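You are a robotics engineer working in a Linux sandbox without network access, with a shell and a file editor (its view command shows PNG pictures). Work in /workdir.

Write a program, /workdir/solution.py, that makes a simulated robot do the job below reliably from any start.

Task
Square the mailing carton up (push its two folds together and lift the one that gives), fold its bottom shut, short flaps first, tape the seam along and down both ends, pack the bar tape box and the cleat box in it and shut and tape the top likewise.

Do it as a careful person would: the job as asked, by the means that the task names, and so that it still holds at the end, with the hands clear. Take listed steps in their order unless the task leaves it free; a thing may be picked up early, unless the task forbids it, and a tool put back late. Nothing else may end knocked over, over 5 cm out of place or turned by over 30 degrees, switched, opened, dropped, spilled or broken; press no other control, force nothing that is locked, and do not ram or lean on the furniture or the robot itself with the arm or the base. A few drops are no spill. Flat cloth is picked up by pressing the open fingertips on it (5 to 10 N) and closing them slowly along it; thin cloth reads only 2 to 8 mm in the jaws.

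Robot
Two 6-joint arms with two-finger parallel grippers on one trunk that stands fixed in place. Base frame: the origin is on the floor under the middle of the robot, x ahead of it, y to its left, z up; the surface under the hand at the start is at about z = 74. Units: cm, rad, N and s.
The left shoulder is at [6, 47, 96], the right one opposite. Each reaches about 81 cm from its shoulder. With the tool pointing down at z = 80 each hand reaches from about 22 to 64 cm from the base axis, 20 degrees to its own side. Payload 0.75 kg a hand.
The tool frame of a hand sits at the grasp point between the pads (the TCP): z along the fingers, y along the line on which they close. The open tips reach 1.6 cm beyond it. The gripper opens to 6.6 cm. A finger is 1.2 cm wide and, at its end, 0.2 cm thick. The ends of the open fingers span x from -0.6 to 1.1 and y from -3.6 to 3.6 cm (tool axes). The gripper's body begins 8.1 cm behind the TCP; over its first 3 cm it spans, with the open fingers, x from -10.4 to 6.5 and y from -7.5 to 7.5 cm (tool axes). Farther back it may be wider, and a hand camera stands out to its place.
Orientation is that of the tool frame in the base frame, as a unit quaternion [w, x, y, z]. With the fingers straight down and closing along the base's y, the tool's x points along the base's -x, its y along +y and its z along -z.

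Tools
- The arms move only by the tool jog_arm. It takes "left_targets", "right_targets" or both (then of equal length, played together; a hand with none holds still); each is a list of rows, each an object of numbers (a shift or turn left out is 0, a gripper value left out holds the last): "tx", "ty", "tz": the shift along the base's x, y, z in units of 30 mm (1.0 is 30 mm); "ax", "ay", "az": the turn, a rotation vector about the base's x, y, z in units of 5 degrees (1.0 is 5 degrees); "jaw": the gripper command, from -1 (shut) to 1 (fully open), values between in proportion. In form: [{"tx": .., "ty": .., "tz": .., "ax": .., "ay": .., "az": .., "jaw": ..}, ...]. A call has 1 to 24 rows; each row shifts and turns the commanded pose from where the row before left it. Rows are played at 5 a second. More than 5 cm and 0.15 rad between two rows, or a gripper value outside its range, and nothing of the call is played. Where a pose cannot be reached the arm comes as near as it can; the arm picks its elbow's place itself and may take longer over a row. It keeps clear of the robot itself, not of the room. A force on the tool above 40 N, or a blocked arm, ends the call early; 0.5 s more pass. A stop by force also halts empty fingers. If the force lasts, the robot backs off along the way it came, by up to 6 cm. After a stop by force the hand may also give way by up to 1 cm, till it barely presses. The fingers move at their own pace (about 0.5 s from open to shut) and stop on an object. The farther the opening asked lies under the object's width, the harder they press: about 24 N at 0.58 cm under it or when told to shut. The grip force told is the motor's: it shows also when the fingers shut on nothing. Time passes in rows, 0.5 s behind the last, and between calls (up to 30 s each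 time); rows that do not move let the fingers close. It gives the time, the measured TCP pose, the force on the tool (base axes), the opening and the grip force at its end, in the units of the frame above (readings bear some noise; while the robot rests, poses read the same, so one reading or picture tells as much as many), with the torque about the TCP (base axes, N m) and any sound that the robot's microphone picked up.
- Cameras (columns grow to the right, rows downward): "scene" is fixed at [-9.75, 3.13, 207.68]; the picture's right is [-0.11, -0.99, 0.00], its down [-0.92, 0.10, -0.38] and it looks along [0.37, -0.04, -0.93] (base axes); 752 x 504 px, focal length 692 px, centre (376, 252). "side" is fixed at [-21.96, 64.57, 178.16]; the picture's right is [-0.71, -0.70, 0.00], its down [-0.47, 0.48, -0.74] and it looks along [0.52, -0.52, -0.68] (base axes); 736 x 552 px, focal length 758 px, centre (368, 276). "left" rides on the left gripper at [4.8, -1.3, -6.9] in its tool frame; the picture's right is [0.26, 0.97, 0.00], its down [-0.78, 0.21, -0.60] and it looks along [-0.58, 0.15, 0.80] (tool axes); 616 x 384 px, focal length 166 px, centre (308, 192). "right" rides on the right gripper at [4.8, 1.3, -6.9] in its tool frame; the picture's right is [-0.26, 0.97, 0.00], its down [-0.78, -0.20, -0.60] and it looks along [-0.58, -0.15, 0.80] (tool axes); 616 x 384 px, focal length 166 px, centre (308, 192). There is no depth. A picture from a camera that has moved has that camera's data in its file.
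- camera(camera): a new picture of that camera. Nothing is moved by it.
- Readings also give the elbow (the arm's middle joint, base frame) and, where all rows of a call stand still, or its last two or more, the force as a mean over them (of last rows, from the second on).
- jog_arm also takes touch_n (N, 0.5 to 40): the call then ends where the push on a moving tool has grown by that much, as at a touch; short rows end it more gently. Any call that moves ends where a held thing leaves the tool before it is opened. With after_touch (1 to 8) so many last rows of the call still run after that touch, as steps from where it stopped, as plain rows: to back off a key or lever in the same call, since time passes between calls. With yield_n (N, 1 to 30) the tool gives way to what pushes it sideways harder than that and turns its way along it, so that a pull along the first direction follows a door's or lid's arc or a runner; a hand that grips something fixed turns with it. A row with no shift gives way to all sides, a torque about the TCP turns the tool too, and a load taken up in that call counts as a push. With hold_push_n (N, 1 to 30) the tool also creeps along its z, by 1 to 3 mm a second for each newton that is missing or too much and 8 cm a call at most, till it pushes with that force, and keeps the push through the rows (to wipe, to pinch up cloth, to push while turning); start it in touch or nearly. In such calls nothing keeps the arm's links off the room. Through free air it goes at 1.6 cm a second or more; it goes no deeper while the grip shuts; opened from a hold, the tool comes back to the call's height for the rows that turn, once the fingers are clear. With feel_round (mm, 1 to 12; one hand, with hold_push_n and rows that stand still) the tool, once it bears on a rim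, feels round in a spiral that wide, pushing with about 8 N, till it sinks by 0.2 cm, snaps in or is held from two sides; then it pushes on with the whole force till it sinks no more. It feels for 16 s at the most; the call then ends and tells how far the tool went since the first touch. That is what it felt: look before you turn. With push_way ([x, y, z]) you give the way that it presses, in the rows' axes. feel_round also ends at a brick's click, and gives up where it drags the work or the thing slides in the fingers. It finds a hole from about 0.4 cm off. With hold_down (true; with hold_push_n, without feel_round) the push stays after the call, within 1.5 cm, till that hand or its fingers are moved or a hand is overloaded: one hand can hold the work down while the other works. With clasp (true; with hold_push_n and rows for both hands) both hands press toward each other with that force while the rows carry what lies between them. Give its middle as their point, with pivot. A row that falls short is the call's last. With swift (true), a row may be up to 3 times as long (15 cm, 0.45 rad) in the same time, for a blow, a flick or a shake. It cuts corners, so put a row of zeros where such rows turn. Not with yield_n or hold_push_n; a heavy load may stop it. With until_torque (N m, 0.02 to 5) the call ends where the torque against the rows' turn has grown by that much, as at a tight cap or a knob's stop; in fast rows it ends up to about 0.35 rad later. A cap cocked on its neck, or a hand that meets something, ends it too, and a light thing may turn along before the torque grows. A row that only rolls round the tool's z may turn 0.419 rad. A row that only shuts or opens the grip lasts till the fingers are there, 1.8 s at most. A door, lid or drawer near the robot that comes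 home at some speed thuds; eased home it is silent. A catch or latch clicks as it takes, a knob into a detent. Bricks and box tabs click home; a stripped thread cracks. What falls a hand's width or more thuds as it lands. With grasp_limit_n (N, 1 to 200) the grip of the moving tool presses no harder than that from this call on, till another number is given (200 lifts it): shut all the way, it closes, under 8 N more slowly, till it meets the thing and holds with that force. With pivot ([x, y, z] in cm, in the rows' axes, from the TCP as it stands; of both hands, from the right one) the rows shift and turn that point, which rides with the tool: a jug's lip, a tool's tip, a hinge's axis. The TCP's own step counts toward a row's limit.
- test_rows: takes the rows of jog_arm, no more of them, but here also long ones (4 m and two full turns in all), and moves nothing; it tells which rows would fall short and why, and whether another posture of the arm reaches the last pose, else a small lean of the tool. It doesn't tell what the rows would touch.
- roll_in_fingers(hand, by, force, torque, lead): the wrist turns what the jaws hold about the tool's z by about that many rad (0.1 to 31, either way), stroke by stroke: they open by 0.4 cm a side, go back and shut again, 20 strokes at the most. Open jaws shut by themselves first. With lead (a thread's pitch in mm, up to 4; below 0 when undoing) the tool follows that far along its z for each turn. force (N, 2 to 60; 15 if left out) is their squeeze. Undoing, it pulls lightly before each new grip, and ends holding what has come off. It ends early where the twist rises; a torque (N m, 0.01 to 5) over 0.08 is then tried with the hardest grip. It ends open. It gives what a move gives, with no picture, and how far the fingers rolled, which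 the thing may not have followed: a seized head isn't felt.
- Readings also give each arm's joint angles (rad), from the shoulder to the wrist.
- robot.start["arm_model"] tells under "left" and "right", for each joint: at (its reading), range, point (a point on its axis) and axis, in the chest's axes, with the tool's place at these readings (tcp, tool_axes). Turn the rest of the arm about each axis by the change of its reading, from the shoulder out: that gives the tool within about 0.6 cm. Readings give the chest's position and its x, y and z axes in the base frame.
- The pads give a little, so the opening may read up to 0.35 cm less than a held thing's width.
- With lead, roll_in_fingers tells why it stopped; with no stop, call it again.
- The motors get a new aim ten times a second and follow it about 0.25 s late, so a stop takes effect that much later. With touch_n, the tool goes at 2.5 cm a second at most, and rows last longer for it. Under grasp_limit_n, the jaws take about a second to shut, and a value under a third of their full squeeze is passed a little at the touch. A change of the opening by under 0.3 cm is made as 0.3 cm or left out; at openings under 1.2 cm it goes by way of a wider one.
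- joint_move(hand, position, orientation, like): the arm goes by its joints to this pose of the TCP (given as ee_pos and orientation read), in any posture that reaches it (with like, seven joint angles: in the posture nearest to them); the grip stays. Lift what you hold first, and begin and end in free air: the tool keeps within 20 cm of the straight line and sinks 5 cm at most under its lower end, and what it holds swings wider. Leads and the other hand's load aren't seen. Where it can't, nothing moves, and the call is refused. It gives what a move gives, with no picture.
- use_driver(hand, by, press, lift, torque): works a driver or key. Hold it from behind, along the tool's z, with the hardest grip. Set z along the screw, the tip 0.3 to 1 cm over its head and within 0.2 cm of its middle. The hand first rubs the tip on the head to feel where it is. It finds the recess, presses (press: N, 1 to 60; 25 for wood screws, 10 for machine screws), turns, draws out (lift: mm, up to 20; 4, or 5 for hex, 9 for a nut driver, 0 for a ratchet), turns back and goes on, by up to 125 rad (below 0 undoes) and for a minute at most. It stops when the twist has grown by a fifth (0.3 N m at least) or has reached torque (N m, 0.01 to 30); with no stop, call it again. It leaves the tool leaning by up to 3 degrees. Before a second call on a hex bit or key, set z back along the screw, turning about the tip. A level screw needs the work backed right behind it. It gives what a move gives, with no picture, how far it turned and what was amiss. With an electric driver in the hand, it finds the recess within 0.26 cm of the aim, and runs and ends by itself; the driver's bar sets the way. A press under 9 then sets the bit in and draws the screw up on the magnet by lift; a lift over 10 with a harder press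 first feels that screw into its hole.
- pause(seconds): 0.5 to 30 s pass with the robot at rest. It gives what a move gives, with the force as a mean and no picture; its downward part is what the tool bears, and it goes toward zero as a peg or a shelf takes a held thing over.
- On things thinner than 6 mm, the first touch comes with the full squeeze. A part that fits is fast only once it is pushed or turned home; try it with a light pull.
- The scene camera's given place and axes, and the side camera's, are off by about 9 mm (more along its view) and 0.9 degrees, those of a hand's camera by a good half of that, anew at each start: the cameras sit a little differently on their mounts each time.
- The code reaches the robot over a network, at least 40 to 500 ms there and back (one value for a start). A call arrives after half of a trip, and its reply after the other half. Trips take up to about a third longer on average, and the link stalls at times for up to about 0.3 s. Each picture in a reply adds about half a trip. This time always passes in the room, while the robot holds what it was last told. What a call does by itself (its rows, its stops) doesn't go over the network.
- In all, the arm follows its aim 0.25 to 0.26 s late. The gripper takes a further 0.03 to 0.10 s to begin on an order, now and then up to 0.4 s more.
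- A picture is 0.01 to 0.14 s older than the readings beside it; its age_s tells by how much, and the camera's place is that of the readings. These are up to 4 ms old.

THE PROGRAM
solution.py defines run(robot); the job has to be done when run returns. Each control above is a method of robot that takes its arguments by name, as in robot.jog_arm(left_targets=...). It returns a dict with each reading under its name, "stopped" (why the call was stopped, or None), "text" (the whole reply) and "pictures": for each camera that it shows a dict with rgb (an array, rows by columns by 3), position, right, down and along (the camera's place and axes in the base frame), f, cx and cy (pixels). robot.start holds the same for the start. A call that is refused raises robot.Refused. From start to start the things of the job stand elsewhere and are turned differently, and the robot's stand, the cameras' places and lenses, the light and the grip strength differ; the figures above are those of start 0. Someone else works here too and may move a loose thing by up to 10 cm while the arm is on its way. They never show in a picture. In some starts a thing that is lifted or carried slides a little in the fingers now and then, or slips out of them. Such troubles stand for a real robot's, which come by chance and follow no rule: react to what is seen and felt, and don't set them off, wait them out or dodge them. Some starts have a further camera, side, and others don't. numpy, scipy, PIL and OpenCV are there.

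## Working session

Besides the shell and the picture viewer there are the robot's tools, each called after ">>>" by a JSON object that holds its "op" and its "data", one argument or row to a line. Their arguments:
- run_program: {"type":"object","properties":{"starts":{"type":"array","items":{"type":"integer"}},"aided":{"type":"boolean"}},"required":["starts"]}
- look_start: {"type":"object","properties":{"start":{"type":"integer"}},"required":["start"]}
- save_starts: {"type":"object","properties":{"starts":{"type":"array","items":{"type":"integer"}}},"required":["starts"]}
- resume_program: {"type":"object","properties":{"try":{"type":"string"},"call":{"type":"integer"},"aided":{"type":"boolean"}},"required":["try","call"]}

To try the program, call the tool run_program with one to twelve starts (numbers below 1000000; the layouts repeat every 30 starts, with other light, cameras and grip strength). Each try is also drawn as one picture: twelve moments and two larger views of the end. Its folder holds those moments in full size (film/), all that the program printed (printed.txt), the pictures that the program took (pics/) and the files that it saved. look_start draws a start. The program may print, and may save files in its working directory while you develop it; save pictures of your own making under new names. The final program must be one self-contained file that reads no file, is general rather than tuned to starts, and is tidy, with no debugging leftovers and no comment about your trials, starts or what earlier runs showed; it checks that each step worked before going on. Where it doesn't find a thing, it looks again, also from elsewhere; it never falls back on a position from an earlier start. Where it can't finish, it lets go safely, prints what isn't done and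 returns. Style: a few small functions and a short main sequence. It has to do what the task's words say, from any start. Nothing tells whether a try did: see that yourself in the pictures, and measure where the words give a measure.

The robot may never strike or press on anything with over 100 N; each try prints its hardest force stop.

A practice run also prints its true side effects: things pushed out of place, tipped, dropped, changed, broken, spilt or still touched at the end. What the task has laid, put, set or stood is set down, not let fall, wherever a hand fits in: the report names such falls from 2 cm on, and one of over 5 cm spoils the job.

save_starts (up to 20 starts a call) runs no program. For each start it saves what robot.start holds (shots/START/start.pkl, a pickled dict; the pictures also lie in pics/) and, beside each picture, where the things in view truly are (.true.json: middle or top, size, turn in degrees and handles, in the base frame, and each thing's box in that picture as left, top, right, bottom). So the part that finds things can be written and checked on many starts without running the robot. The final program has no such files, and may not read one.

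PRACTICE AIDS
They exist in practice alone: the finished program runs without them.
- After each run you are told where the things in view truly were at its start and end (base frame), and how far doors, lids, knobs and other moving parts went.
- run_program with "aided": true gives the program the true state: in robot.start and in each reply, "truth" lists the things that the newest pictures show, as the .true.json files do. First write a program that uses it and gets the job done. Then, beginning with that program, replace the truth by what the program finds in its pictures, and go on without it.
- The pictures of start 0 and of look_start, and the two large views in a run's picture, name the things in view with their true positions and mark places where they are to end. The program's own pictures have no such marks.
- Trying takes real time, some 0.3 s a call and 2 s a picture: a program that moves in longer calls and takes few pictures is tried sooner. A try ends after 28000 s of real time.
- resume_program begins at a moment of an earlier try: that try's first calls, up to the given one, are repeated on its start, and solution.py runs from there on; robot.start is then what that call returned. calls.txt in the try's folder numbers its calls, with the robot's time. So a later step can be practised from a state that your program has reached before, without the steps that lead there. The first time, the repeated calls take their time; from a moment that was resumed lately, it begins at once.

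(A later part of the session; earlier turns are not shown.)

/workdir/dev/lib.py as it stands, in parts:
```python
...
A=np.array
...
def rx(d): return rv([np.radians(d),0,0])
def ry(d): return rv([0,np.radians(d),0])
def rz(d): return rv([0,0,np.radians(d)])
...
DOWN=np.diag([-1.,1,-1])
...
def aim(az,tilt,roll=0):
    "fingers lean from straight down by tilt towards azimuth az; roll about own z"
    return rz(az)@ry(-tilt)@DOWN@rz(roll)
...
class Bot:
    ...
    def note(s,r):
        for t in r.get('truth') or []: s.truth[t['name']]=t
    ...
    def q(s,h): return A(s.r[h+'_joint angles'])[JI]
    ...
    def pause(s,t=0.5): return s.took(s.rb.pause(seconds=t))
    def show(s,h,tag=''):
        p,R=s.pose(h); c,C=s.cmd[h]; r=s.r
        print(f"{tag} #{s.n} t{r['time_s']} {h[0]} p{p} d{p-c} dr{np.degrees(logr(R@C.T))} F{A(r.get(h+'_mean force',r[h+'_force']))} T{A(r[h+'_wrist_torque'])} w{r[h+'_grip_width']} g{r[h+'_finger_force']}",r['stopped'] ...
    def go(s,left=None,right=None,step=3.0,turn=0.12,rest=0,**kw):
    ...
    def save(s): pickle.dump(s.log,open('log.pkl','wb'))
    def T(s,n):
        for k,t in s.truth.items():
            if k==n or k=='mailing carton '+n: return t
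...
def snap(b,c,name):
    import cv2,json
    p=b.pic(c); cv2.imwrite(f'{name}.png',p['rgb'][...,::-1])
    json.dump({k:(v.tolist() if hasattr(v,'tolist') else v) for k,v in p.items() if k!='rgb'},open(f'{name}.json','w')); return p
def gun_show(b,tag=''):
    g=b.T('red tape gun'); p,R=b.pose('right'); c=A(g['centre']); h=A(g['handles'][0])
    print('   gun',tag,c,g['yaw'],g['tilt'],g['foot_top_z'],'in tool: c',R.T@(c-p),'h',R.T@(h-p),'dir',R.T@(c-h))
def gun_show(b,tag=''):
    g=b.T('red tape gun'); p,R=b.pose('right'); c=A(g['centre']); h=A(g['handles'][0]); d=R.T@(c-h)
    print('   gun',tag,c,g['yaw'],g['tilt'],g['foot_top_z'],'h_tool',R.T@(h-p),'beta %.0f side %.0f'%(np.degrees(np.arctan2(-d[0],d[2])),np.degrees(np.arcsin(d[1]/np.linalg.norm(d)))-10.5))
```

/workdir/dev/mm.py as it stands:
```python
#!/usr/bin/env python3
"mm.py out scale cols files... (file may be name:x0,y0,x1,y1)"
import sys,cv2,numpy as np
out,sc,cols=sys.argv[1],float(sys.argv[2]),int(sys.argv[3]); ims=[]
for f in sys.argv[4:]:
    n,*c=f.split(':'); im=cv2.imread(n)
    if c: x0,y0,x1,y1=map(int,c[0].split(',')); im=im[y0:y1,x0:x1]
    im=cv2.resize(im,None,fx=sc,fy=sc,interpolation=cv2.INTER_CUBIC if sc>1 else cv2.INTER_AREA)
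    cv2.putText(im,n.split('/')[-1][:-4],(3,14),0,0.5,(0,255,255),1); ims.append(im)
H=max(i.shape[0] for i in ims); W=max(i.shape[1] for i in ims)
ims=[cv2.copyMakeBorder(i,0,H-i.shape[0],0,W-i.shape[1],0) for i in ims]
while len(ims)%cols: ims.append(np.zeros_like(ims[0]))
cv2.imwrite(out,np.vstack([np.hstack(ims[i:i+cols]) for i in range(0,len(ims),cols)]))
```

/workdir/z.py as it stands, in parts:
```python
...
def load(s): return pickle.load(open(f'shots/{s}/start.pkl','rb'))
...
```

View /workdir/m.png

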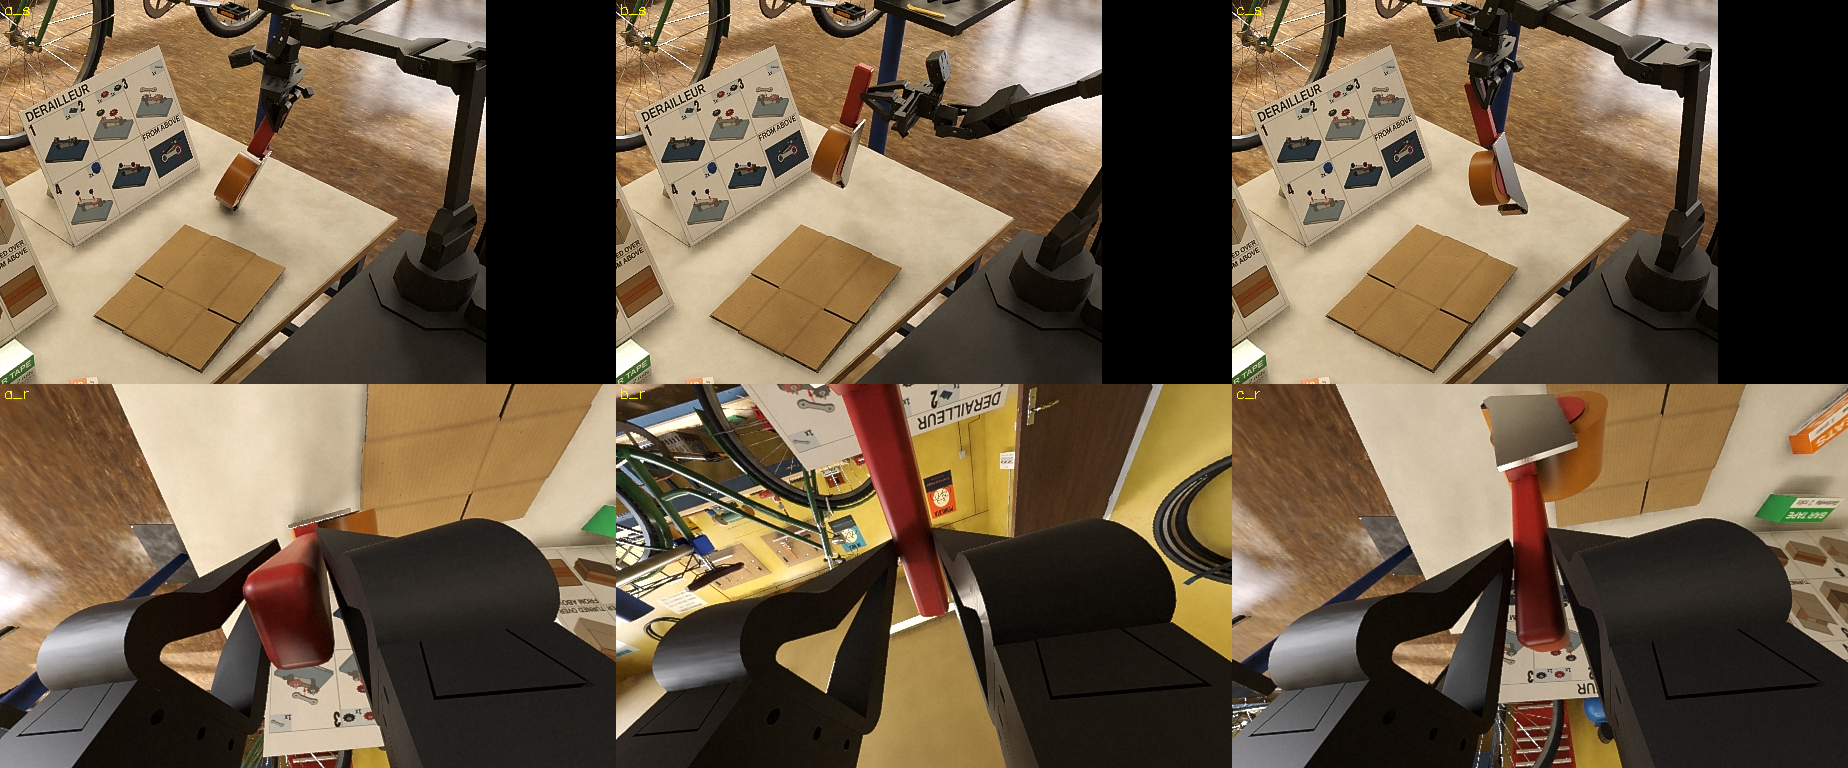

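```bash
cd /workdir; cat >> dev/lib.py <<'E'
def resumed(robot,tr,call):
    "Bot that goes on from call number `call` of the try tr"
    import glob
    L=pickle.load(open(glob.glob(f'/workdir/runs/{tr}*/log.pkl')[0],'rb'))[:call]
    b=Bot.__new__(Bot); b.rb=robot; b.log=L; b.n=call; b.truth={}
    for r in L:
        b.note(r)
        if 'time_s' in r: b.r=r
    b.cmd=dict(L[-1]['cmd']); return b
def carton_show(b,tag=''):
    c=b.T('mailing carton'); s=''
    for e in('bottom','top'):
        s+=' '+e+':'+','.join('%s%.0f'%(w[0],b.T(f'{w} {e} flap')['now']) if b.T(f'{w} {e} flap') else '?' for w in('left','right','front','back'))
    print('   box',tag,c['centre'],c['yaw'],c['tilt'],'wall',[(b.T(w+' wall') or {}).get('now') for w in('left','right')],s,'in',b.T('inside')['top'])
E
cat > solution.py <<'E'
import sys; sys.path.insert(0,'/workdir/dev')
from lib import *
def run(robot):
    b=resumed(robot,'006',10)
    rol=A([0,-3.3,25.8])
    def at(P,u):
        R=ry(u-180)@rz(-90)@DOWN; return (A(P)-R@rol,R)
    b.go(right=at([50,-28,80],165),step=2,rest=2); b.show('right'); gun_show(b); print(b.q('right'))
    for z in (77,76,75.5,75,74.5):
        b.go(right=at([50,-28,z],165),step=1,rest=2); b.show('right',z); gun_show(b)
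    snap(b,'side','d_s')
    for x in (47,44,41,38):
        b.go(right=at([x,-28,74.5],165),step=0.6,rest=2); b.show('right',x); gun_show(b); print(b.T('mailing carton')['centre'])
    snap(b,'side','e_s'); snap(b,'scene','e_c');snap(b,'right','e_r')
    b.go(right=at([38,-28,80],165),step=0.6,rest=2); b.show('right',x); gun_show(b); print(b.T('mailing carton')['centre'])
    snap(b,'side','f_s'); snap(b,'scene','f_c');snap(b,'right','f_r')
    b.save()
E
```

```text
(no output)
```

>>> {"op": "resume_program", "data": {
  "try": "006_start0",
  "call": 10,
  "aided": true
}}

```text
start 0: the program ran to its end; ended at 49 s after 18 calls; force stops 0; side effects: mail gun is still touched; picture: runs/007_start0/film.png
truly, at the start (base frame, cm): mailing carton middle [41.3, -16.9, 74.2], turned -82.0 degrees; bar tape box middle [52.0, 17.0, 76.5], turned -90.0 degrees; mailing carton inside top [36.9, -17.6, 81.3], turned -82.0 degrees; cleat box middle [36.8, 11.1, 75.5], turned -38.0 degrees; mailing carton back wall middle [43.4, -30.7, 75.1], turned to 178.0 degrees (shut 90.0, open 0.0); mailing carton back top flap middle [52.0, -29.5, 75.1], turned to 0.0 degrees (shut 90.0, open 0.0); mailing carton back bottom flap middle [34.9, -32.0, 75.1], turned to 0.0 degrees (shut 90.0, open 0.0); red tape gun middle [47.2, -49.8, 76.9], turned 15.0 degrees; mailing carton front top flap middle [49.9, -15.6, 74.2], turned to 0.0 degrees (shut 90.0, open 0.0); mailing carton left wall middle [40.9, -13.9, 74.8], turned to 2.0 degrees (shut 90.0, open 0.0); mailing carton left top flap middle [49.1, -12.7, 74.8], turned to 0.0 degrees (shut 90.0, open 0.0); mailing carton front bottom flap middle [32.8, -18.2, 74.2], turned to 0.0 degrees (shut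 90.0, open 0.0); mailing carton left bottom flap middle [32.8, -15.1, 74.8], turned to 0.0 degrees (shut 90.0, open 0.0); derailleur leaflet middle [78.9, -38.0, 87.3], turned -90.0 degrees
truly, at the end (base frame, cm): mailing carton middle [41.3, -16.9, 74.2], turned -82.0 degrees; bar tape box middle [52.0, 17.0, 76.5], turned -90.0 degrees; mailing carton inside top [36.9, -17.6, 81.3], turned -82.0 degrees; cleat box middle [36.8, 11.1, 75.5], turned -38.0 degrees; red tape gun middle [37.9, -31.6, 94.5], turned -49.0 degrees; mailing carton back bottom flap middle [34.9, -32.0, 75.0], turned to 0.4 degrees (shut 90.0, open 0.0); mailing carton back wall middle [43.4, -30.7, 75.1], turned to 178.0 degrees (shut 90.0, open 0.0); mailing carton front bottom flap middle [32.8, -18.2, 74.2], turned to 0.0 degrees (shut 90.0, open 0.0); mailing carton left bottom flap middle [32.8, -15.1, 74.8], turned to 0.0 degrees (shut 90.0, open 0.0); mailing carton left wall middle [40.9, -13.9, 74.8], turned to 2.0 degrees (shut 90.0, open 0.0); mailing carton back top flap middle [52.0, -29.5, 75.0], turned to 0.4 degrees (shut 90.0, open 0.0); mailing carton front top flap middle [49.9, -15.6, 74.2], turned to 0.0 degrees (shut 90.0, open 0.0); mailing carton left top flap middle [49.1, -12.7, 74.8], turned to 0.0 degrees (shut 90.0, open 0.0)
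truly, parts that move: mailing carton back wall turns from 90 (shut) to 0 (open) degrees: 178 at the start, 178 to 178 on the way, 178 at the end; mailing carton back top flap turns from 90 (shut) to 0 (open) degrees: 0 at the start, 0 to 0.4 on the way, 0.4 at the end; mailing carton back bottom flap turns from 90 (shut) to 0 (open) degrees: 0 at the start, 0 to 0.4 on the way, 0.4 at the end; mailing carton front top flap turns from 90 (shut) to 0 (open) degrees: 0 at the start, 0 to 0 on the way, 0 at the end; mailing carton left wall turns from 90 (shut) to 0 (open) degrees: 2 at the start, 2 to 2 on the way, 2 at the end; mailing carton left top flap turns from 90 (shut) to 0 (open) degrees: 0 at the start, 0 to 0 on the way, 0 at the end; mailing carton front bottom flap turns from 90 (shut) to 0 (open) degrees: 0 at the start, 0 to 0 on the way, 0 at the end; mailing carton left bottom flap turns from 90 (shut) to 0 (open) degrees: 0 at the start, 0 to 0 on the way, 0 at the end
0.9  94.7] -34.0 83 [78.2, 111.2] h_tool [-1.39 -0.21  1.8 ] beta 5 side -2
[ 0.5   0.15  1.42 -0.14  1.38  2.08]
77 #12 t26.9 r p[ 46.57 -28.08 102.84] d[ 0.06 -0.08  0.07] dr[-1.44  0.7  -0.27] F[ 0.79 -0.2  -0.34] T[0.09 0.29 0.01] w2.17 g23.9  
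   gun  [ 50.5 -30.7  92.4] -31.0 83 [75.8, 108.9] h_tool [-1.47 -0.21  1.78] beta 5 side -2
76 #13 t28.4 r p[ 46.5  -28.13 101.86] d[-0.01 -0.13  0.09] dr[-1.58  0.86 -0.45] F[ 0.93 -0.03 -0.32] T[0.05 0.34 0.05] w2.17 g23.6  
   gun  [ 50.4 -30.8  91.4] -31.0 83 [74.8, 107.9] h_tool [-1.42 -0.14  1.82] beta 6 side -2
75.5 #14 t29.9 r p[ 46.61 -28.07 101.58] d[ 0.1  -0.07  0.31] dr[-1.59  0.37 -0.37] F[3.57 1.2  4.8 ] T[-0.11  0.39  0.  ] w2.17 g24.0  
   gun  [ 50.6 -30.8  91.2] -31.0 83 [74.6, 107.8] h_tool [-1.48 -0.14  1.74] beta 6 side -2
75 #15 t31.4 r p[ 46.77 -27.9  101.48] d[0.26 0.1  0.71] dr[-1.38 -0.37 -0.1 ] F[5.08 2.7  8.93] T[-0.18  0.34  0.01] w2.17 g23.6  
   gun  [ 50.8 -30.8  91.2] -34.0 82 [74.6, 107.8] h_tool [-1.46 -0.13  1.74] beta 7 side -3
74.5 #16 t32.8 r p[ 46.81 -27.92 101.08] d[0.3  0.08 0.81] dr[-1.38 -0.69 -0.1 ] F[3.52 1.86 7.68] T[-0.18  0.09  0.05] w2.17 g23.8  
   gun  [ 51.  -31.5  91. ] -43.0 78 [74.4, 107.7] h_tool [-1.54 -0.16  1.64] beta 11 side -2
47 #18 t35.7 r p[ 43.79 -28.19  99.9 ] d[ 0.28 -0.19 -0.37] dr[-2.33  0.79 -0.31] F[8.91 3.92 1.14] T[-0.17  0.11  0.11] w2.17 g23.7  
   gun  [ 47.5 -33.3  90.4] -62.0 69 [74.1, 106.7] h_tool [-1.55 -0.15  1.47] beta 20 side -2
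[41.4, -16.9, 74.5]
44 #19 t38.0 r p[ 40.82 -28.14  99.91] d[ 0.31 -0.14 -0.36] dr[-2.32  0.94 -0.39] F[8.15 4.08 0.34] T[-0.03  0.17  0.04] w2.17 g24.0  
   gun  [ 44.4 -33.2  90.4] -63.0 69 [74.1, 106.7] h_tool [-1.51 -0.25  1.35] beta 19 side -2
[41.4, -16.9, 74.5]
41 #20 t40.3 r p[ 37.64 -28.13  99.92] d[ 0.13 -0.13 -0.35] dr[-2.15  1.11 -0.45] F[ 7.61  4.32 -1.02] T[0.08 0.24 0.04] w2.17 g23.8  
   gun  [ 41.2 -33.2  90.4] -63.0 69 [74.2, 106.7] h_tool [-1.52 -0.26  1.35] beta 20 side -2
[41.4, -16.9, 74.5]
38 #21 t42.5 r p[ 34.67 -28.02  99.97] d[ 0.16 -0.02 -0.3 ] dr[-2.14  1.1  -0.53] F[ 7.51  4.79 -1.63] T[0.17 0.21 0.04] w2.17 g23.9  
   gun  [ 38.2 -33.1  90.5] -63.0 69 [74.2, 106.7] h_tool [-1.53 -0.2   1.42] beta 20 side -2
[41.4, -16.9, 74.5]
38 #25 t47.5 r p[ 34.39 -28.11 104.69] d[-0.12 -0.11 -1.08] dr[-3.03  1.84 -0.56] F[ 0.62  0.69 -9.11] T[ 0.15  0.05 -0.03] w2.17 g24.0  
   gun  [ 37.9 -31.6  94.4] -50.0 78 [77.9, 110.9] h_tool [-1.5  -0.26  1.66] beta 9 side -3
[41.3, -16.9, 74.2]
```

```bash
cd /workdir/runs/; cd $(ls | tail -1); pwd; head -8 printed.txt; cat calls.txt | head -12; ../../dev/mm.py /workdir/m.png 1.5 3 d_s.png:300,100,650,400 e_s.png:300,100,650,400 f_s.png:300,100,650,400 e_c.png:330,80,680,380 f_c.png:330,80,680,380 e_r.png:130,0,480,300
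```

```text
/workdir/runs/007_start0
 #11 t25.0 r p[ 46.19 -28.25 105.15] d[-0.32 -0.25 -0.62] dr[-2.03  1.59 -0.1 ] F[-8.67 -4.86 -7.7 ] T[0.07 0.35 0.1 ] w2.17 g23.7  
   gun  [ 50.  -30.9  94.7] -34.0 83 [78.2, 111.2] h_tool [-1.39 -0.21  1.8 ] beta 5 side -2
[ 0.5   0.15  1.42 -0.14  1.38  2.08]
77 #12 t26.9 r p[ 46.57 -28.08 102.84] d[ 0.06 -0.08  0.07] dr[-1.44  0.7  -0.27] F[ 0.79 -0.2  -0.34] T[0.09 0.29 0.01] w2.17 g23.9  
   gun  [ 50.5 -30.7  92.4] -31.0 83 [75.8, 108.9] h_tool [-1.47 -0.21  1.78] beta 5 side -2
76 #13 t28.4 r p[ 46.5  -28.13 101.86] d[-0.01 -0.13  0.09] dr[-1.58  0.86 -0.45] F[ 0.93 -0.03 -0.32] T[0.05 0.34 0.05] w2.17 g23.6  
   gun  [ 50.4 -30.8  91.4] -31.0 83 [74.8, 107.9] h_tool [-1.42 -0.14  1.82] beta 6 side -2
75.5 #14 t29.9 r p[ 46.61 -28.07 101.58] d[ 0.1  -0.07  0.31] dr[-1.59  0.37 -0.37] F[3.57 1.2  4.8 ] T[-0.11  0.39  0.  ] w2.17 g24.0  
1 3.3 s jog_arm
2 5.7 s jog_arm
3 7.5 s jog_arm
4 10.0 s jog_arm
5 12.5 s jog_arm
6 14.8 s jog_arm
7 16.7 s jog_arm
8 17.1 s camera
9 17.7 s camera
10 20.6 s jog_arm
11 25.0 s jog_arm
12 26.9 s jog_arm
```

View /workdir/m.png

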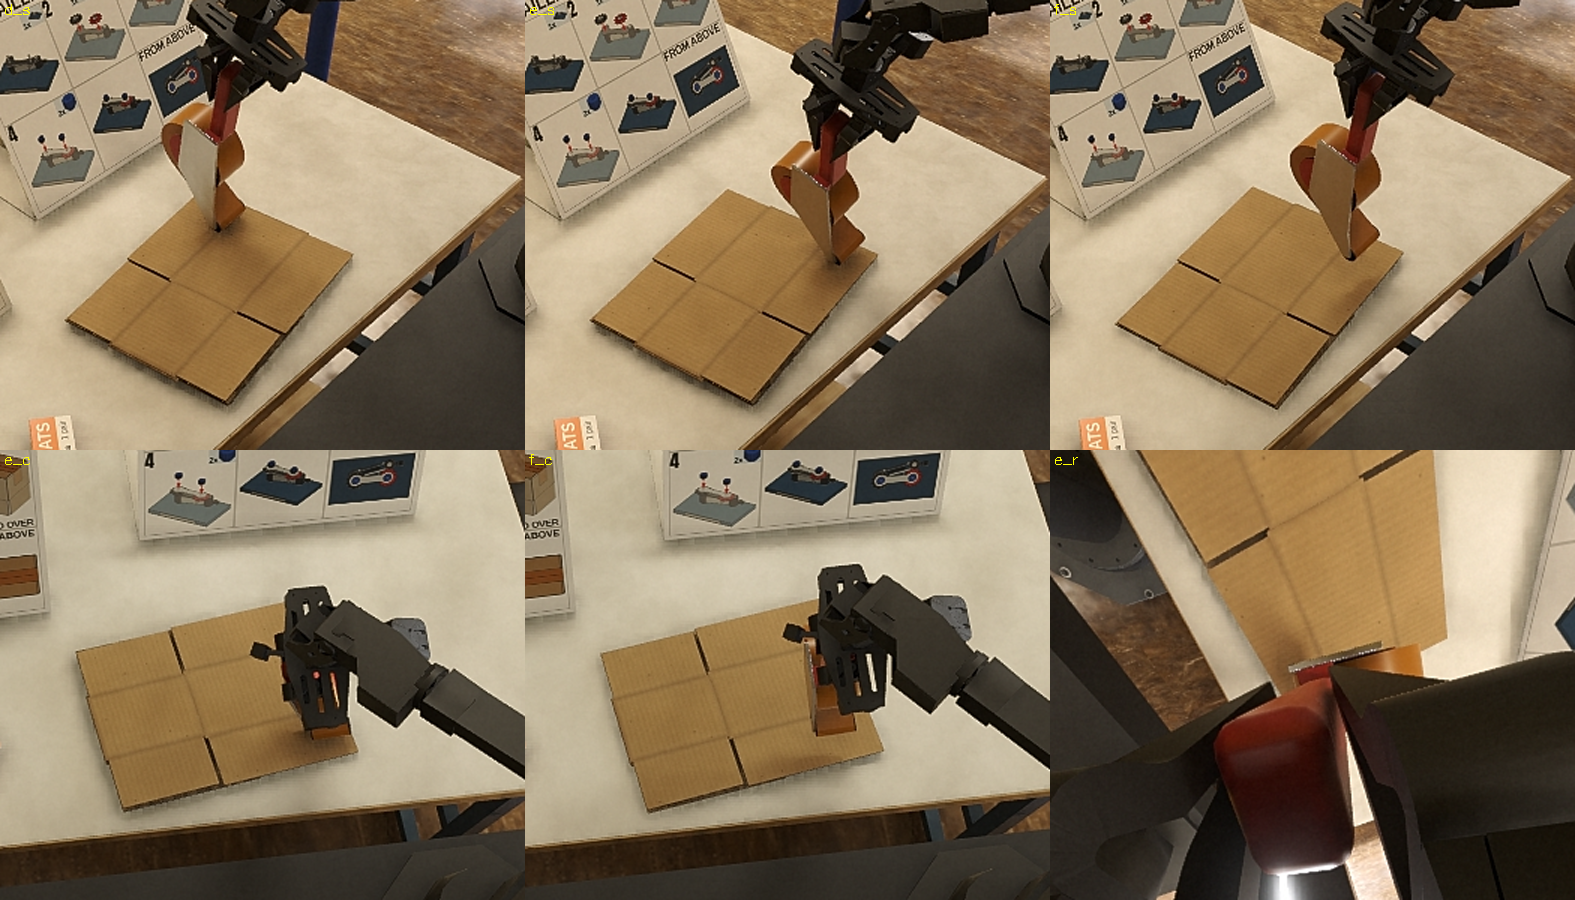

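```bash
cd /workdir; cat > solution.py <<'E'
import sys; sys.path.insert(0,'/workdir/dev')
from lib import *
def run(robot):
    b=resumed(robot,'007',11)
    rol=A([0,-3.3,25.8]); lean=0
    def at(P,u):
        R=ry(u-180)@rx(lean)@rz(-90)@DOWN; return (A(P)-R@rol,R)
    for i in range(3):
        lean+=90-b.T('red tape gun')['tilt']
        b.go(right=at([50,-28,79-i],165),step=2,rest=2); b.show('right',lean); gun_show(b)
    for z in (76,75.5,75,74.5):
        b.go(right=at([50,-28,z],165),step=1,rest=2); b.show('right',z); gun_show(b)
    snap(b,'side','d_s')
    for x in (47,44,41,38):
        b.go(right=at([x,-28,74.5],165),step=0.6,rest=2); b.show('right',x); gun_show(b); print(b.T('mailing carton')['centre'])
    snap(b,'side','e_s'); snap(b,'scene','e_c');snap(b,'right','e_r')
    b.go(right=at([38,-28,80],165),step=0.6,rest=2); b.show('right',x); gun_show(b); print(b.T('mailing carton')['centre'])
    snap(b,'side','f_s'); snap(b,'scene','f_c');snap(b,'right','f_r')
    b.save(); print('.'*1500)
E
```

```text
(no output)
```

>>> {"op": "resume_program", "data": {
  "try": "007_start0",
  "call": 11,
  "aided": true
}}

```text
start 0: the program ran to its end; ended at 52 s after 19 calls; force stops 0; side effects: mail gun is still touched; picture: runs/008_start0/film.png
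truly, at the start (base frame, cm): mailing carton middle [41.3, -16.9, 74.2], turned -82.0 degrees; bar tape box middle [52.0, 17.0, 76.5], turned -90.0 degrees; mailing carton inside top [36.9, -17.6, 81.3], turned -82.0 degrees; cleat box middle [36.8, 11.1, 75.5], turned -38.0 degrees; mailing carton back wall middle [43.4, -30.7, 75.1], turned to 178.0 degrees (shut 90.0, open 0.0); mailing carton back top flap middle [52.0, -29.5, 75.1], turned to 0.0 degrees (shut 90.0, open 0.0); mailing carton back bottom flap middle [34.9, -32.0, 75.1], turned to 0.0 degrees (shut 90.0, open 0.0); red tape gun middle [47.2, -49.8, 76.9], turned 15.0 degrees; mailing carton front top flap middle [49.9, -15.6, 74.2], turned to 0.0 degrees (shut 90.0, open 0.0); mailing carton left wall middle [40.9, -13.9, 74.8], turned to 2.0 degrees (shut 90.0, open 0.0); mailing carton left top flap middle [49.1, -12.7, 74.8], turned to 0.0 degrees (shut 90.0, open 0.0); mailing carton front bottom flap middle [32.8, -18.2, 74.2], turned to 0.0 degrees (shut 90.0, open 0.0); mailing carton left bottom flap middle [32.8, -15.1, 74.8], turned to 0.0 degrees (shut 90.0, open 0.0); derailleur leaflet middle [78.9, -38.0, 87.3], turned -90.0 degrees
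truly, at the end (base frame, cm): mailing carton middle [41.3, -16.9, 74.2], turned -82.0 degrees; bar tape box middle [52.0, 17.0, 76.5], turned -90.0 degrees; mailing carton inside top [36.9, -17.6, 81.3], turned -82.0 degrees; cleat box middle [36.8, 11.1, 75.5], turned -38.0 degrees; red tape gun middle [38.2, -32.6, 94.1], turned 9.0 degrees; mailing carton back bottom flap middle [34.9, -32.0, 75.0], turned to 0.4 degrees (shut 90.0, open 0.0); mailing carton back wall middle [43.4, -30.7, 75.1], turned to 178.0 degrees (shut 90.0, open 0.0); mailing carton front bottom flap middle [32.8, -18.2, 74.2], turned to 0.0 degrees (shut 90.0, open 0.0); mailing carton left bottom flap middle [32.7, -15.1, 74.8], turned to 0.0 degrees (shut 90.0, open 0.0); mailing carton back top flap middle [52.0, -29.5, 75.0], turned to 0.4 degrees (shut 90.0, open 0.0); mailing carton left wall middle [40.9, -13.9, 74.8], turned to 2.0 degrees (shut 90.0, open 0.0); mailing carton front top flap middle [49.9, -15.6, 74.2], turned to 0.0 degrees (shut 90.0, open 0.0); mailing carton left top flap middle [49.1, -12.7, 74.8], turned to 0.0 degrees (shut 90.0, open 0.0)
truly, parts that move: mailing carton back wall turns from 90 (shut) to 0 (open) degrees: 178 at the start, 178 to 178 on the way, 178 at the end; mailing carton back top flap turns from 90 (shut) to 0 (open) degrees: 0 at the start, 0 to 0.4 on the way, 0.4 at the end; mailing carton back bottom flap turns from 90 (shut) to 0 (open) degrees: 0 at the start, 0 to 0.4 on the way, 0.4 at the end; mailing carton front top flap turns from 90 (shut) to 0 (open) degrees: 0 at the start, 0 to 0 on the way, 0 at the end; mailing carton left wall turns from 90 (shut) to 0 (open) degrees: 2 at the start, 2 to 2 on the way, 2 at the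 end; mailing carton left top flap turns from 90 (shut) to 0 (open) degrees: 0 at the start, 0 to 0 on the way, 0 at the end; mailing carton front bottom flap turns from 90 (shut) to 0 (open) degrees: 0 at the start, 0 to 0 on the way, 0 at the end; mailing carton left bottom flap turns from 90 (shut) to 0 (open) degrees: 0 at the start, 0 to 0 on the way, 0 at the end
, -16.9, 74.5]
44 #21 t40.8 r p[ 41.3  -31.75 101.02] d[ 0.72 -0.16  0.99] dr[-1.21 -1.12 -0.55] F[6.55 0.88 7.11] T[ 0.04 -0.46  0.04] w2.26 g24.0  
   gun  [ 46.7 -32.6  91.2] 5.0 92 [74.6, 107.9] h_tool [-1.34 -0.06  1.52] beta 5 side 5
[41.4, -16.9, 74.5]
41 #22 t43.1 r p[ 38.14 -31.69 101.01] d[ 0.56 -0.1   0.98] dr[-1.22 -1.11 -0.47] F[6.16 0.54 6.85] T[ 0.05 -0.46  0.03] w2.29 g24.3  
   gun  [ 43.5 -32.6  91.2] 5.0 92 [74.6, 107.9] h_tool [-1.3  -0.    1.53] beta 5 side 4
[41.4, -16.9, 74.5]
38 #23 t45.3 r p[ 35.21 -31.62 101.05] d[ 0.63 -0.03  1.02] dr[-1.06 -1.43 -0.48] F[5.95 0.44 6.42] T[ 0.08 -0.57  0.  ] w2.29 g24.0  
   gun  [ 40.6 -32.5  91.3] 5.0 92 [74.6, 107.9] h_tool [-1.27 -0.09  1.55] beta 6 side 5
[41.3, -16.9, 74.5]
38 #27 t50.3 r p[ 34.41 -31.88 104.67] d[-0.17 -0.29 -0.86] dr[-2.63  2.07 -0.6 ] F[-0.23  0.01 -9.02] T[ 0.03  0.07 -0.08] w2.17 g23.8  
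   gun  [ 38.2 -32.7  94.1] 9.0 92 [77.7, 110.4] h_tool [-1.18 -0.11  1.69] beta 4 side -2
[41.3, -16.9, 74.2]
............................................................................................................................................................................................................................................................................................................................................................................................................................................................................................................................................................................................................................................................................................................................................................................................................................................................................................................................................................................................................................................................................................................................................................................................................................................................................................................................................................................................................................................................................................................................................................
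```

```bash
cd /workdir/runs/; cd $(ls | tail -1); pwd; head -14 printed.txt | cut -c1-170;  ../../dev/mm.py /workdir/m.png 1.5 3 d_s.png:300,100,650,400 e_s.png:300,100,650,400 f_s.png:300,100,650,400 e_c.png:330,80,680,380 f_c.png:330,80,680,380 e_r.png:130,0,480,300
```

```text
/workdir/runs/008_start0
7 #12 t26.7 r p[ 46.76 -31.05 103.45] d[ 0.2   0.09 -1.14] dr[-2.24  2.26 -0.91] F[10.47  4.82 -1.61] T[-0.09  0.3  -0.03] w2.17 g23.7  
   gun  [ 50.6 -32.4  92.8] -3.0 89 [76.5, 109.1] h_tool [-1.39 -0.05  1.68] beta 5 side -2
8 #13 t28.1 r p[ 46.7  -31.47 102.45] d[ 0.12  0.12 -1.08] dr[-2.55  2.32 -0.57] F[10.4   4.94 -1.85] T[-0.07  0.23 -0.11] w2.17 g23.9  
   gun  [ 50.5 -32.6  91.8] 1.0 90 [75.5, 108.1] h_tool [-1.29 -0.09  1.66] beta 5 side -2
8 #14 t29.6 r p[ 46.57 -31.51 101.74] d[-0.01  0.08 -0.79] dr[-2.36  2.01 -0.73] F[ 9.89  4.34 -0.55] T[-0.1   0.26 -0.03] w2.17 g23.6  
   gun  [ 50.5 -32.7  91.1] 1.0 90 [74.8, 107.4] h_tool [-1.36 -0.09  1.74] beta 6 side -1
76 #15 t31.1 r p[ 46.75 -31.52 101.64] d[0.17 0.07 0.11] dr[-1.75  0.51 -0.35] F[6.66 2.85 5.48] T[-0.17  0.32 -0.09] w2.17 g24.0  
   gun  [ 50.9 -32.5  91.1] 4.0 91 [74.7, 107.5] h_tool [-1.37 -0.    1.66] beta 5 side -2
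75.5 #16 t32.6 r p[ 46.86 -31.48 101.61] d[0.28 0.11 0.58] dr[-1.49 -0.23 -0.37] F[5.32 2.01 8.77] T[-0.19  0.36 -0.06] w2.17 g23.6  
   gun  [ 51.1 -32.5  91.2] 5.0 91 [74.7, 107.6] h_tool [-1.42 -0.05  1.71] beta 5 side -2
75 #17 t34.1 r p[ 46.91 -31.47 101.57] d[0.33 0.12 1.04] dr[-1.24 -0.79 -0.37] F[ 4.18  1.69 11.19] T[-0.14  0.23 -0.07] w2.17 g23.8  
   gun  [ 51.3 -32.4  91.2] 6.0 91 [74.7, 107.6] h_tool [-1.33 -0.11  1.67] beta 5 side -1
74.5 #18 t35.6 r p[ 46.89 -31.48 101.55] d[0.31 0.11 1.52] dr[-0.9  -1.45 -0.37] F[ 2.77  1.47 14.09] T[-0.14  0.21 -0.12] w2.17 g24.3  
   gun  [ 51.4 -32.4  91.2] 6.0 92 [74.7, 107.7] h_tool [-1.33 -0.    1.67] beta 6 side -2
```

View /workdir/m.png

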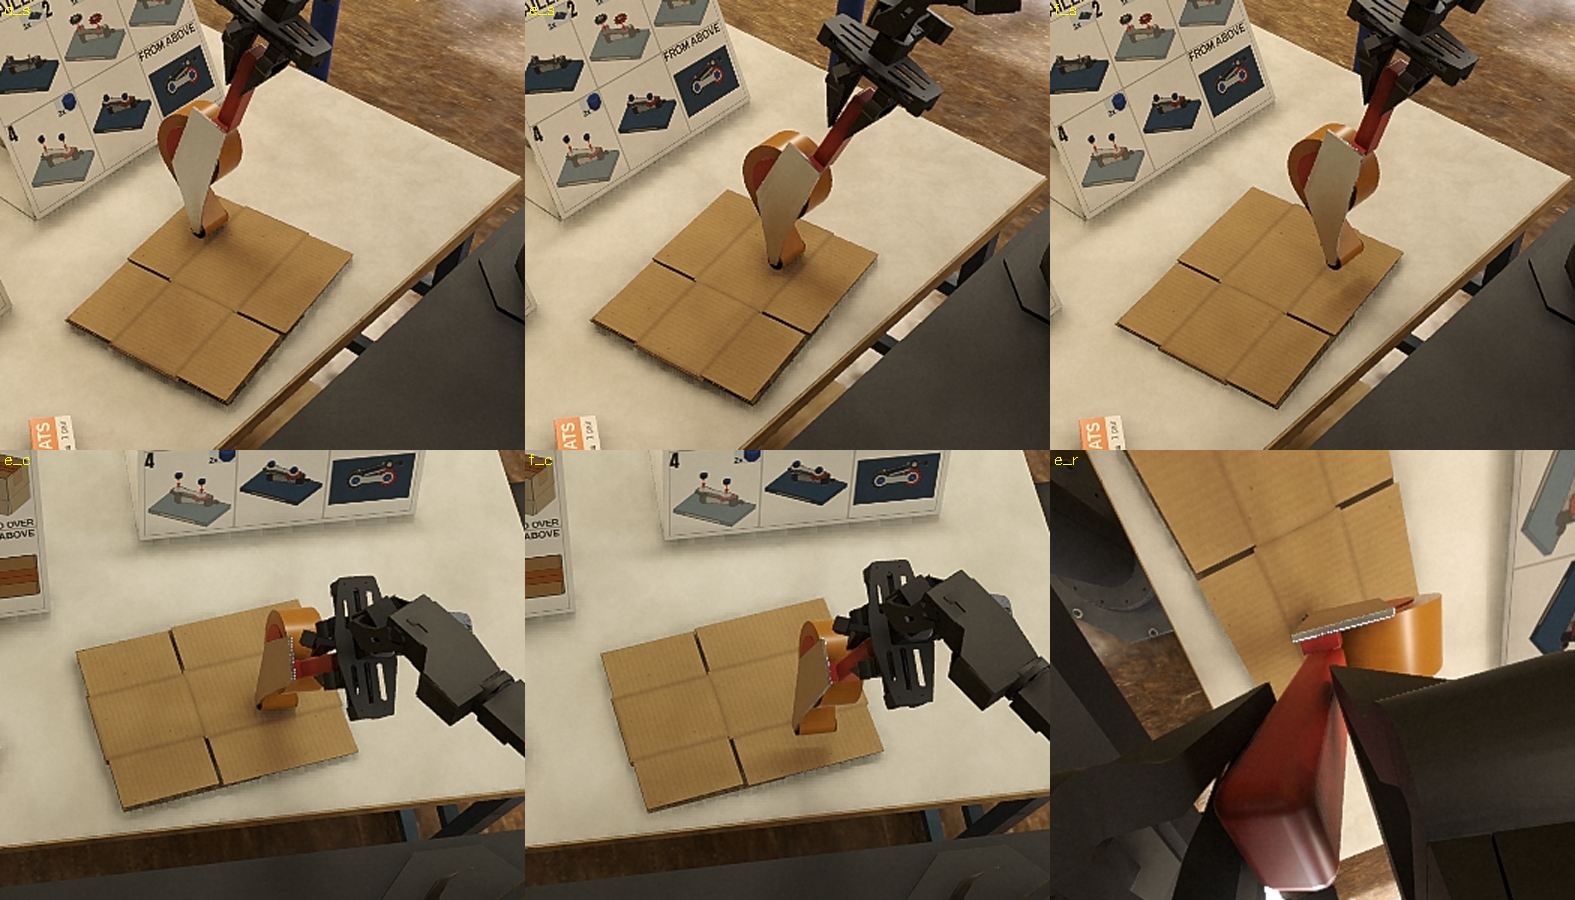

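```bash
cd /workdir
cat >> dev/lib.py <<'E'
def quiet():
    import sys; sys.stdout=open('log.txt','w',buffering=1)
E
cat > dev/last <<'E'
#!/bin/bash
echo /workdir/runs/$(ls /workdir/runs | tail -1)
E
chmod +x dev/last
cat > solution.py <<'E'
import sys; sys.path.insert(0,'/workdir/dev')
from lib import *
def run(robot):
    quiet(); b=Bot(robot)
    c=b.T('mailing carton'); C=rz(c['yaw']); o=A([*c['centre'][:2],74.0]); yaw=c['yaw']
    def tip(P,R): return (o+C@A(P,float)-R[:,2]*1.6,R)
    RL=aim(yaw,48); RR=aim(yaw+180,45)
    b.go(left=(*tip([-12,0,10],RL),1),right=(*tip([26,0,12],RR),1)); 
    b.go(left=tip([-11.5,0,0.5],RL),right=tip([25.5,0,0.4],RR),step=1.5); b.show('left'); b.show('right'); print(b.q('left'),b.q('right'))
    snap(b,'left','a_l');snap(b,'right','a_r');snap(b,'scene','a_c')
    b.go(left=tip([-10.3,0,0.5],RL),right=tip([23.2,0,0.4],RR),step=0.5); b.show('left'); b.show('right'); carton_show(b)
    for a in (5,10,20,35,50,70,90,100):
        t=np.radians(a); r=13.2 if a<15 else 12.7
        b.go(right=tip([10+r*np.cos(t),0,0.4+r*np.sin(t)],RR),step=0.7); b.show('left',a); b.show('right'); carton_show(b)
        if a in(20,90): snap(b,'scene',f'b{a}')
    b.go(right=tip([20,0,16],RR),step=1); carton_show(b)
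    for i in range(3): b.pause(3); carton_show(b)
    snap(b,'scene','c_c'); snap(b,'side','c_s')
    b.save()
E
```

```text
(no output)
```

>>> {"op": "run_program", "data": {
  "starts": [0],
  "aided": true
}}

```text
start 0: the program ran to its end; ended at 43 s after 22 calls; force stops 1, the hardest at 40 N; side effects: none; picture: runs/009_start0/film.png
truly, at the start (base frame, cm): mailing carton middle [41.3, -16.9, 74.2], turned -82.0 degrees; bar tape box middle [52.0, 17.0, 76.5], turned -90.0 degrees; mailing carton inside top [36.9, -17.6, 81.3], turned -82.0 degrees; cleat box middle [36.8, 11.1, 75.5], turned -38.0 degrees; mailing carton back wall middle [43.4, -30.7, 75.1], turned to 178.0 degrees (shut 90.0, open 0.0); mailing carton back top flap middle [52.0, -29.5, 75.1], turned to 0.0 degrees (shut 90.0, open 0.0); mailing carton back bottom flap middle [34.9, -32.0, 75.1], turned to 0.0 degrees (shut 90.0, open 0.0); red tape gun middle [47.2, -49.8, 76.9], turned 15.0 degrees; mailing carton front top flap middle [49.9, -15.6, 74.2], turned to 0.0 degrees (shut 90.0, open 0.0); mailing carton left wall middle [40.9, -13.9, 74.8], turned to 2.0 degrees (shut 90.0, open 0.0); mailing carton left top flap middle [49.1, -12.7, 74.8], turned to 0.0 degrees (shut 90.0, open 0.0); mailing carton front bottom flap middle [32.8, -18.2, 74.2], turned to 0.0 degrees (shut 90.0, open 0.0); mailing carton left bottom flap middle [32.8, -15.1, 74.8], turned to 0.0 degrees (shut 90.0, open 0.0); derailleur leaflet middle [78.9, -38.0, 87.3], turned -90.0 degrees
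truly, at the end (base frame, cm): mailing carton middle [41.3, -16.9, 74.2], turned -82.0 degrees; bar tape box middle [52.0, 17.0, 76.5], turned -90.0 degrees; mailing carton inside top [36.9, -17.6, 81.3], turned -82.0 degrees; cleat box middle [36.8, 11.1, 75.5], turned -38.0 degrees; mailing carton left wall middle [40.9, -13.9, 74.8], turned to 2.0 degrees (shut 90.0, open 0.0); mailing carton left top flap middle [49.1, -12.7, 74.8], turned to 0.0 degrees (shut 90.0, open 0.0); mailing carton left bottom flap middle [32.8, -15.1, 74.8], turned to 0.0 degrees (shut 90.0, open 0.0); mailing carton front top flap middle [49.9, -15.6, 74.2], turned to 0.0 degrees (shut 90.0, open 0.0); mailing carton front bottom flap middle [32.8, -18.2, 74.2], turned to 0.0 degrees (shut 90.0, open 0.0); mailing carton back wall middle [43.4, -30.7, 75.1], turned to 178.0 degrees (shut 90.0, open 0.0); red tape gun middle [46.9, -49.8, 76.9], turned 6.0 degrees; mailing carton back top flap middle [52.0, -29.5, 75.1], turned to 0.0 degrees (shut 90.0, open 0.0); mailing carton back bottom flap middle [34.9, -32.0, 75.1], turned to 0.0 degrees (shut 90.0, open 0.0); derailleur leaflet middle [78.9, -38.0, 87.3], turned -90.0 degrees; carton leaflet middle [68.0, 18.4, 87.3], turned -89.0 degrees
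truly, parts that move: mailing carton back wall turns from 90 (shut) to 0 (open) degrees: 178 at the start, 178 to 178 on the way, 178 at the end; mailing carton back top flap turns from 90 (shut) to 0 (open) degrees: 0 at the start, 0 to 0 on the way, 0 at the end; mailing carton back bottom flap turns from 90 (shut) to 0 (open) degrees: 0 at the start, 0 to 0 on the way, 0 at the end; mailing carton front top flap turns from 90 (shut) to 0 (open) degrees: 0 at the start, 0 to 0 on the way, 0 at the end; mailing carton left wall turns from 90 (shut) to 0 (open) degrees: 2 at the start, 2 to 2 on the way, 2 at the end; mailing carton left top flap turns from 90 (shut) to 0 (open) degrees: 0 at the start, 0 to 0 on the way, 0 at the end; mailing carton front bottom flap turns from 90 (shut) to 0 (open) degrees: 0 at the start, 0 to 0 on the way, 0 at the end; mailing carton left bottom flap turns from 90 (shut) to 0 (open) degrees: 0 at the start, 0 to 0 on the way, 0 at the end
```

```bash
cd $(/workdir/dev/last); pwd; cat log.txt | cut -c1-170;  ../../dev/mm.py /workdir/m.png 1 3 a_l.png:60,0,560,384 a_r.png:60,0,560,384 a_c.png:200,50,700,434 b20.png:200,50,700,434 b90.png:200,50,700,434 c_s.png:200,50,700,434
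```

```text
/workdir/runs/009_start0
STOP stopped in row 8 (right hand): the force on the tool passed its limit at 40 N (the readings are from after the stop); the commanded pose is now the measured one
 #2 t6.9 l p[39.1  -3.73 76.07] d[0. 0. 0.] dr[0. 0. 0.] F[-1.2  0.4  1.7] T[-0.02 -0.19 -0.05] w6.58 g0.1 stopped in row 8 (right hand): the force on the tool passed its
 #2 t6.9 r p[ 45.76 -42.49  79.35] d[0. 0. 0.] dr[0. 0. 0.] F[0.9 0.4 1.9] T[-0.04 -0.06  0.01] w6.61 g0.1 stopped in row 8 (right hand): the force on the tool passed its
[ 0.85  0.87  1.49  1.46  0.45 -1.87] [-0.24  0.68  1.76  0.84  1.23 -2.51]
 #6 t11.3 l p[40.3  -5.07 75.94] d[0.6  0.45 0.37] dr[-0.21 -0.16  0.85] F[-3.8  5.5  7.2] T[ 0.08  0.05 -0.04] w6.58 g0.0  
 #6 t11.3 r p[ 46.45 -41.04  78.79] d[ 1.76 -0.05  3.26] dr[ 2.19 -4.1   0.34] F[-1.7 -3.6 35.4] T[-0.19 -0.98  0.22] w6.58 g0.2  
   box  [41.3, -16.9, 74.2] -82.0 0 wall [2.0, 2.0]  bottom:l0,r-0,f0,b0 top:l0,?,f0,b0 in [36.9, -17.6, 81.3]
5 #7 t12.6 l p[40.34 -5.15 76.  ] d[0.64 0.37 0.43] dr[-0.28 -0.24  0.88] F[-4.3  7.6  8.2] T[ 0.05 -0.11  0.05] w6.58 g0.0  
 #7 t12.6 r p[ 46.18 -40.95  78.87] d[ 1.5  -0.01  2.19] dr[ 1.32 -3.5  -0.18] F[ 2.5 -2.4 20.2] T[ 0.05 -0.96 -0.19] w6.61 g0.1  
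   box  [41.3, -16.9, 74.2] -82.0 0 wall [2.0, 2.0]  bottom:l0,r-0,f0,b0 top:l0,?,f0,b0 in [36.9, -17.6, 81.3]
10 #8 t13.9 l p[40.35 -5.17 76.01] d[0.65 0.35 0.44] dr[-0.28 -0.24  0.88] F[-3.4  7.2  7.5] T[ 0.06 -0.12  0.13] w6.58 g0.0  
 #8 t13.9 r p[ 45.83 -40.98  78.95] d[ 1.17 -0.18  1.13] dr[ 0.77 -2.29 -0.45] F[ 8.9 -1.5  7. ] T[ 0.21 -0.43  0.03] w6.61 g0.1  
   box  [41.3, -16.9, 74.2] -82.0 0 wall [2.0, 2.0]  bottom:l0,r-0,f0,b0 top:l0,?,f0,b0 in [36.9, -17.6, 81.3]
20 #9 t15.6 l p[40.34 -5.2  76.01] d[0.64 0.32 0.44] dr[-0.31 -0.27  0.82] F[-3.8  7.4  6.9] T[ 0.06 -0.07  0.09] w6.58 g0.0  
 #9 t15.6 r p[ 44.62 -40.1   79.43] d[ 0.11 -0.36 -0.45] dr[-0.29  0.35 -0.21] F[ 6.2 -1.7 -6.2] T[-0.07 -0.11 -0.07] w6.61 g0.1  
   box  [41.3, -16.9, 74.2] -82.0 0 wall [2.0, 2.0]  bottom:l0,r-0,f0,b0 top:l0,?,f0,b0 in [36.9, -17.6, 81.3]
35 #11 t18.0 l p[40.32 -5.22 75.99] d[0.62 0.3  0.42] dr[-0.38 -0.35  0.85] F[-3.   5.7  6.5] T[ 0.03 -0.01  0.  ] w6.61 g0.0  
 #11 t18.0 r p[ 44.43 -38.57  82.44] d[ 0.13 -0.34 -0.38] dr[-0.18  0.32 -0.31] F[ 6.6 -1.5 -5.5] T[-0.04 -0.12 -0.07] w6.61 g0.0  
   box  [41.3, -16.9, 74.2] -82.0 0 wall [2.0, 2.0]  bottom:l0,r-0,f0,b0 top:l0,?,f0,b0 in [36.9, -17.6, 81.3]
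50 #12 t19.9 l p[40.33 -5.24 75.99] d[0.63 0.28 0.42] dr[-0.38 -0.35  0.85] F[-2.6  5.8  6.4] T[ 0.01 -0.03  0.03] w6.61 g0.1  
 #12 t19.9 r p[ 44.16 -36.53  84.81] d[ 0.17 -0.52 -0.45] dr[-0.55  0.38 -0.1 ] F[ 7.3 -1.1 -4.3] T[-0.13 -0.14  0.04] w6.61 g0.1  
   box  [41.3, -16.9, 74.2] -82.0 0 wall [2.0, 2.0]  bottom:l0,r-0,f0,b0 top:l0,?,f0,b0 in [36.9, -17.6, 81.3]
70 #13 t22.2 l p[40.33 -5.25 75.99] d[0.63 0.27 0.42] dr[-0.38 -0.35  0.85] F[-2.4  6.2  6.3] T[ 0.02 -0.03  0.01] w6.61 g0.1  
 #13 t22.2 r p[ 43.56 -32.64  87.04] d[ 0.11 -0.42 -0.43] dr[-0.56  0.53 -0.04] F[ 6.7 -0.4 -4. ] T[-0.03 -0.01  0.14] w6.61 g0.0  
   box  [41.3, -16.9, 74.2] -82.0 0 wall [2.0, 2.0]  bottom:l0,r-0,f0,b0 top:l0,?,f0,b0 in [36.9, -17.6, 81.3]
90 #14 t24.5 l p[40.33 -5.27 75.99] d[0.63 0.25 0.42] dr[-0.38 -0.35  0.85] F[-1.8  4.9  6.1] T[ 0.08 -0.03  0.01] w6.58 g0.0  
 #14 t24.5 r p[ 42.98 -28.47  87.81] d[ 0.13 -0.55 -0.42] dr[-0.81  0.4   0.  ] F[ 7.7 -0.3 -3.7] T[-0.02  0.01  0.15] w6.61 g0.1  
   box  [41.3, -16.9, 74.2] -82.0 0 wall [2.0, 2.0]  bottom:l0,r-0,f0,b0 top:l0,?,f0,b0 in [36.9, -17.6, 81.3]
100 #16 t26.7 l p[40.34 -5.26 75.99] d[0.64 0.26 0.42] dr[-0.38 -0.35  0.85] F[-1.1  5.8  6.4] T[ 0.06 -0.08  0.05] w6.58 g0.0  
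 #16 t26.7 r p[ 42.74 -26.26  87.82] d[ 0.2  -0.52 -0.22] dr[-0.78  0.04  0.03] F[ 5.3  0.2 -0.5] T[-0.02 -0.03  0.16] w6.61 g0.0  
   box  [41.3, -16.9, 74.2] -82.0 0 wall [2.0, 2.0]  bottom:l0,r-0,f0,b0 top:l0,?,f0,b0 in [36.9, -17.6, 81.3]
   box  [41.3, -16.9, 74.2] -82.0 0 wall [2.0, 2.0]  bottom:l0,r-0,f0,b0 top:l0,?,f0,b0 in [36.9, -17.6, 81.3]
   box  [41.3, -16.9, 74.2] -82.0 0 wall [2.0, 2.0]  bottom:l0,r-0,f0,b0 top:l0,?,f0,b0 in [36.9, -17.6, 81.3]
   box  [41.3, -16.9, 74.2] -82.0 0 wall [2.0, 2.0]  bottom:l0,r-0,f0,b0 top:l0,?,f0,b0 in [36.9, -17.6, 81.3]
   box  [41.3, -16.9, 74.2] -82.0 0 wall [2.0, 2.0]  bottom:l0,r-0,f0,b0 top:l0,?,f0,b0 in [36.9, -17.6, 81.3]
```

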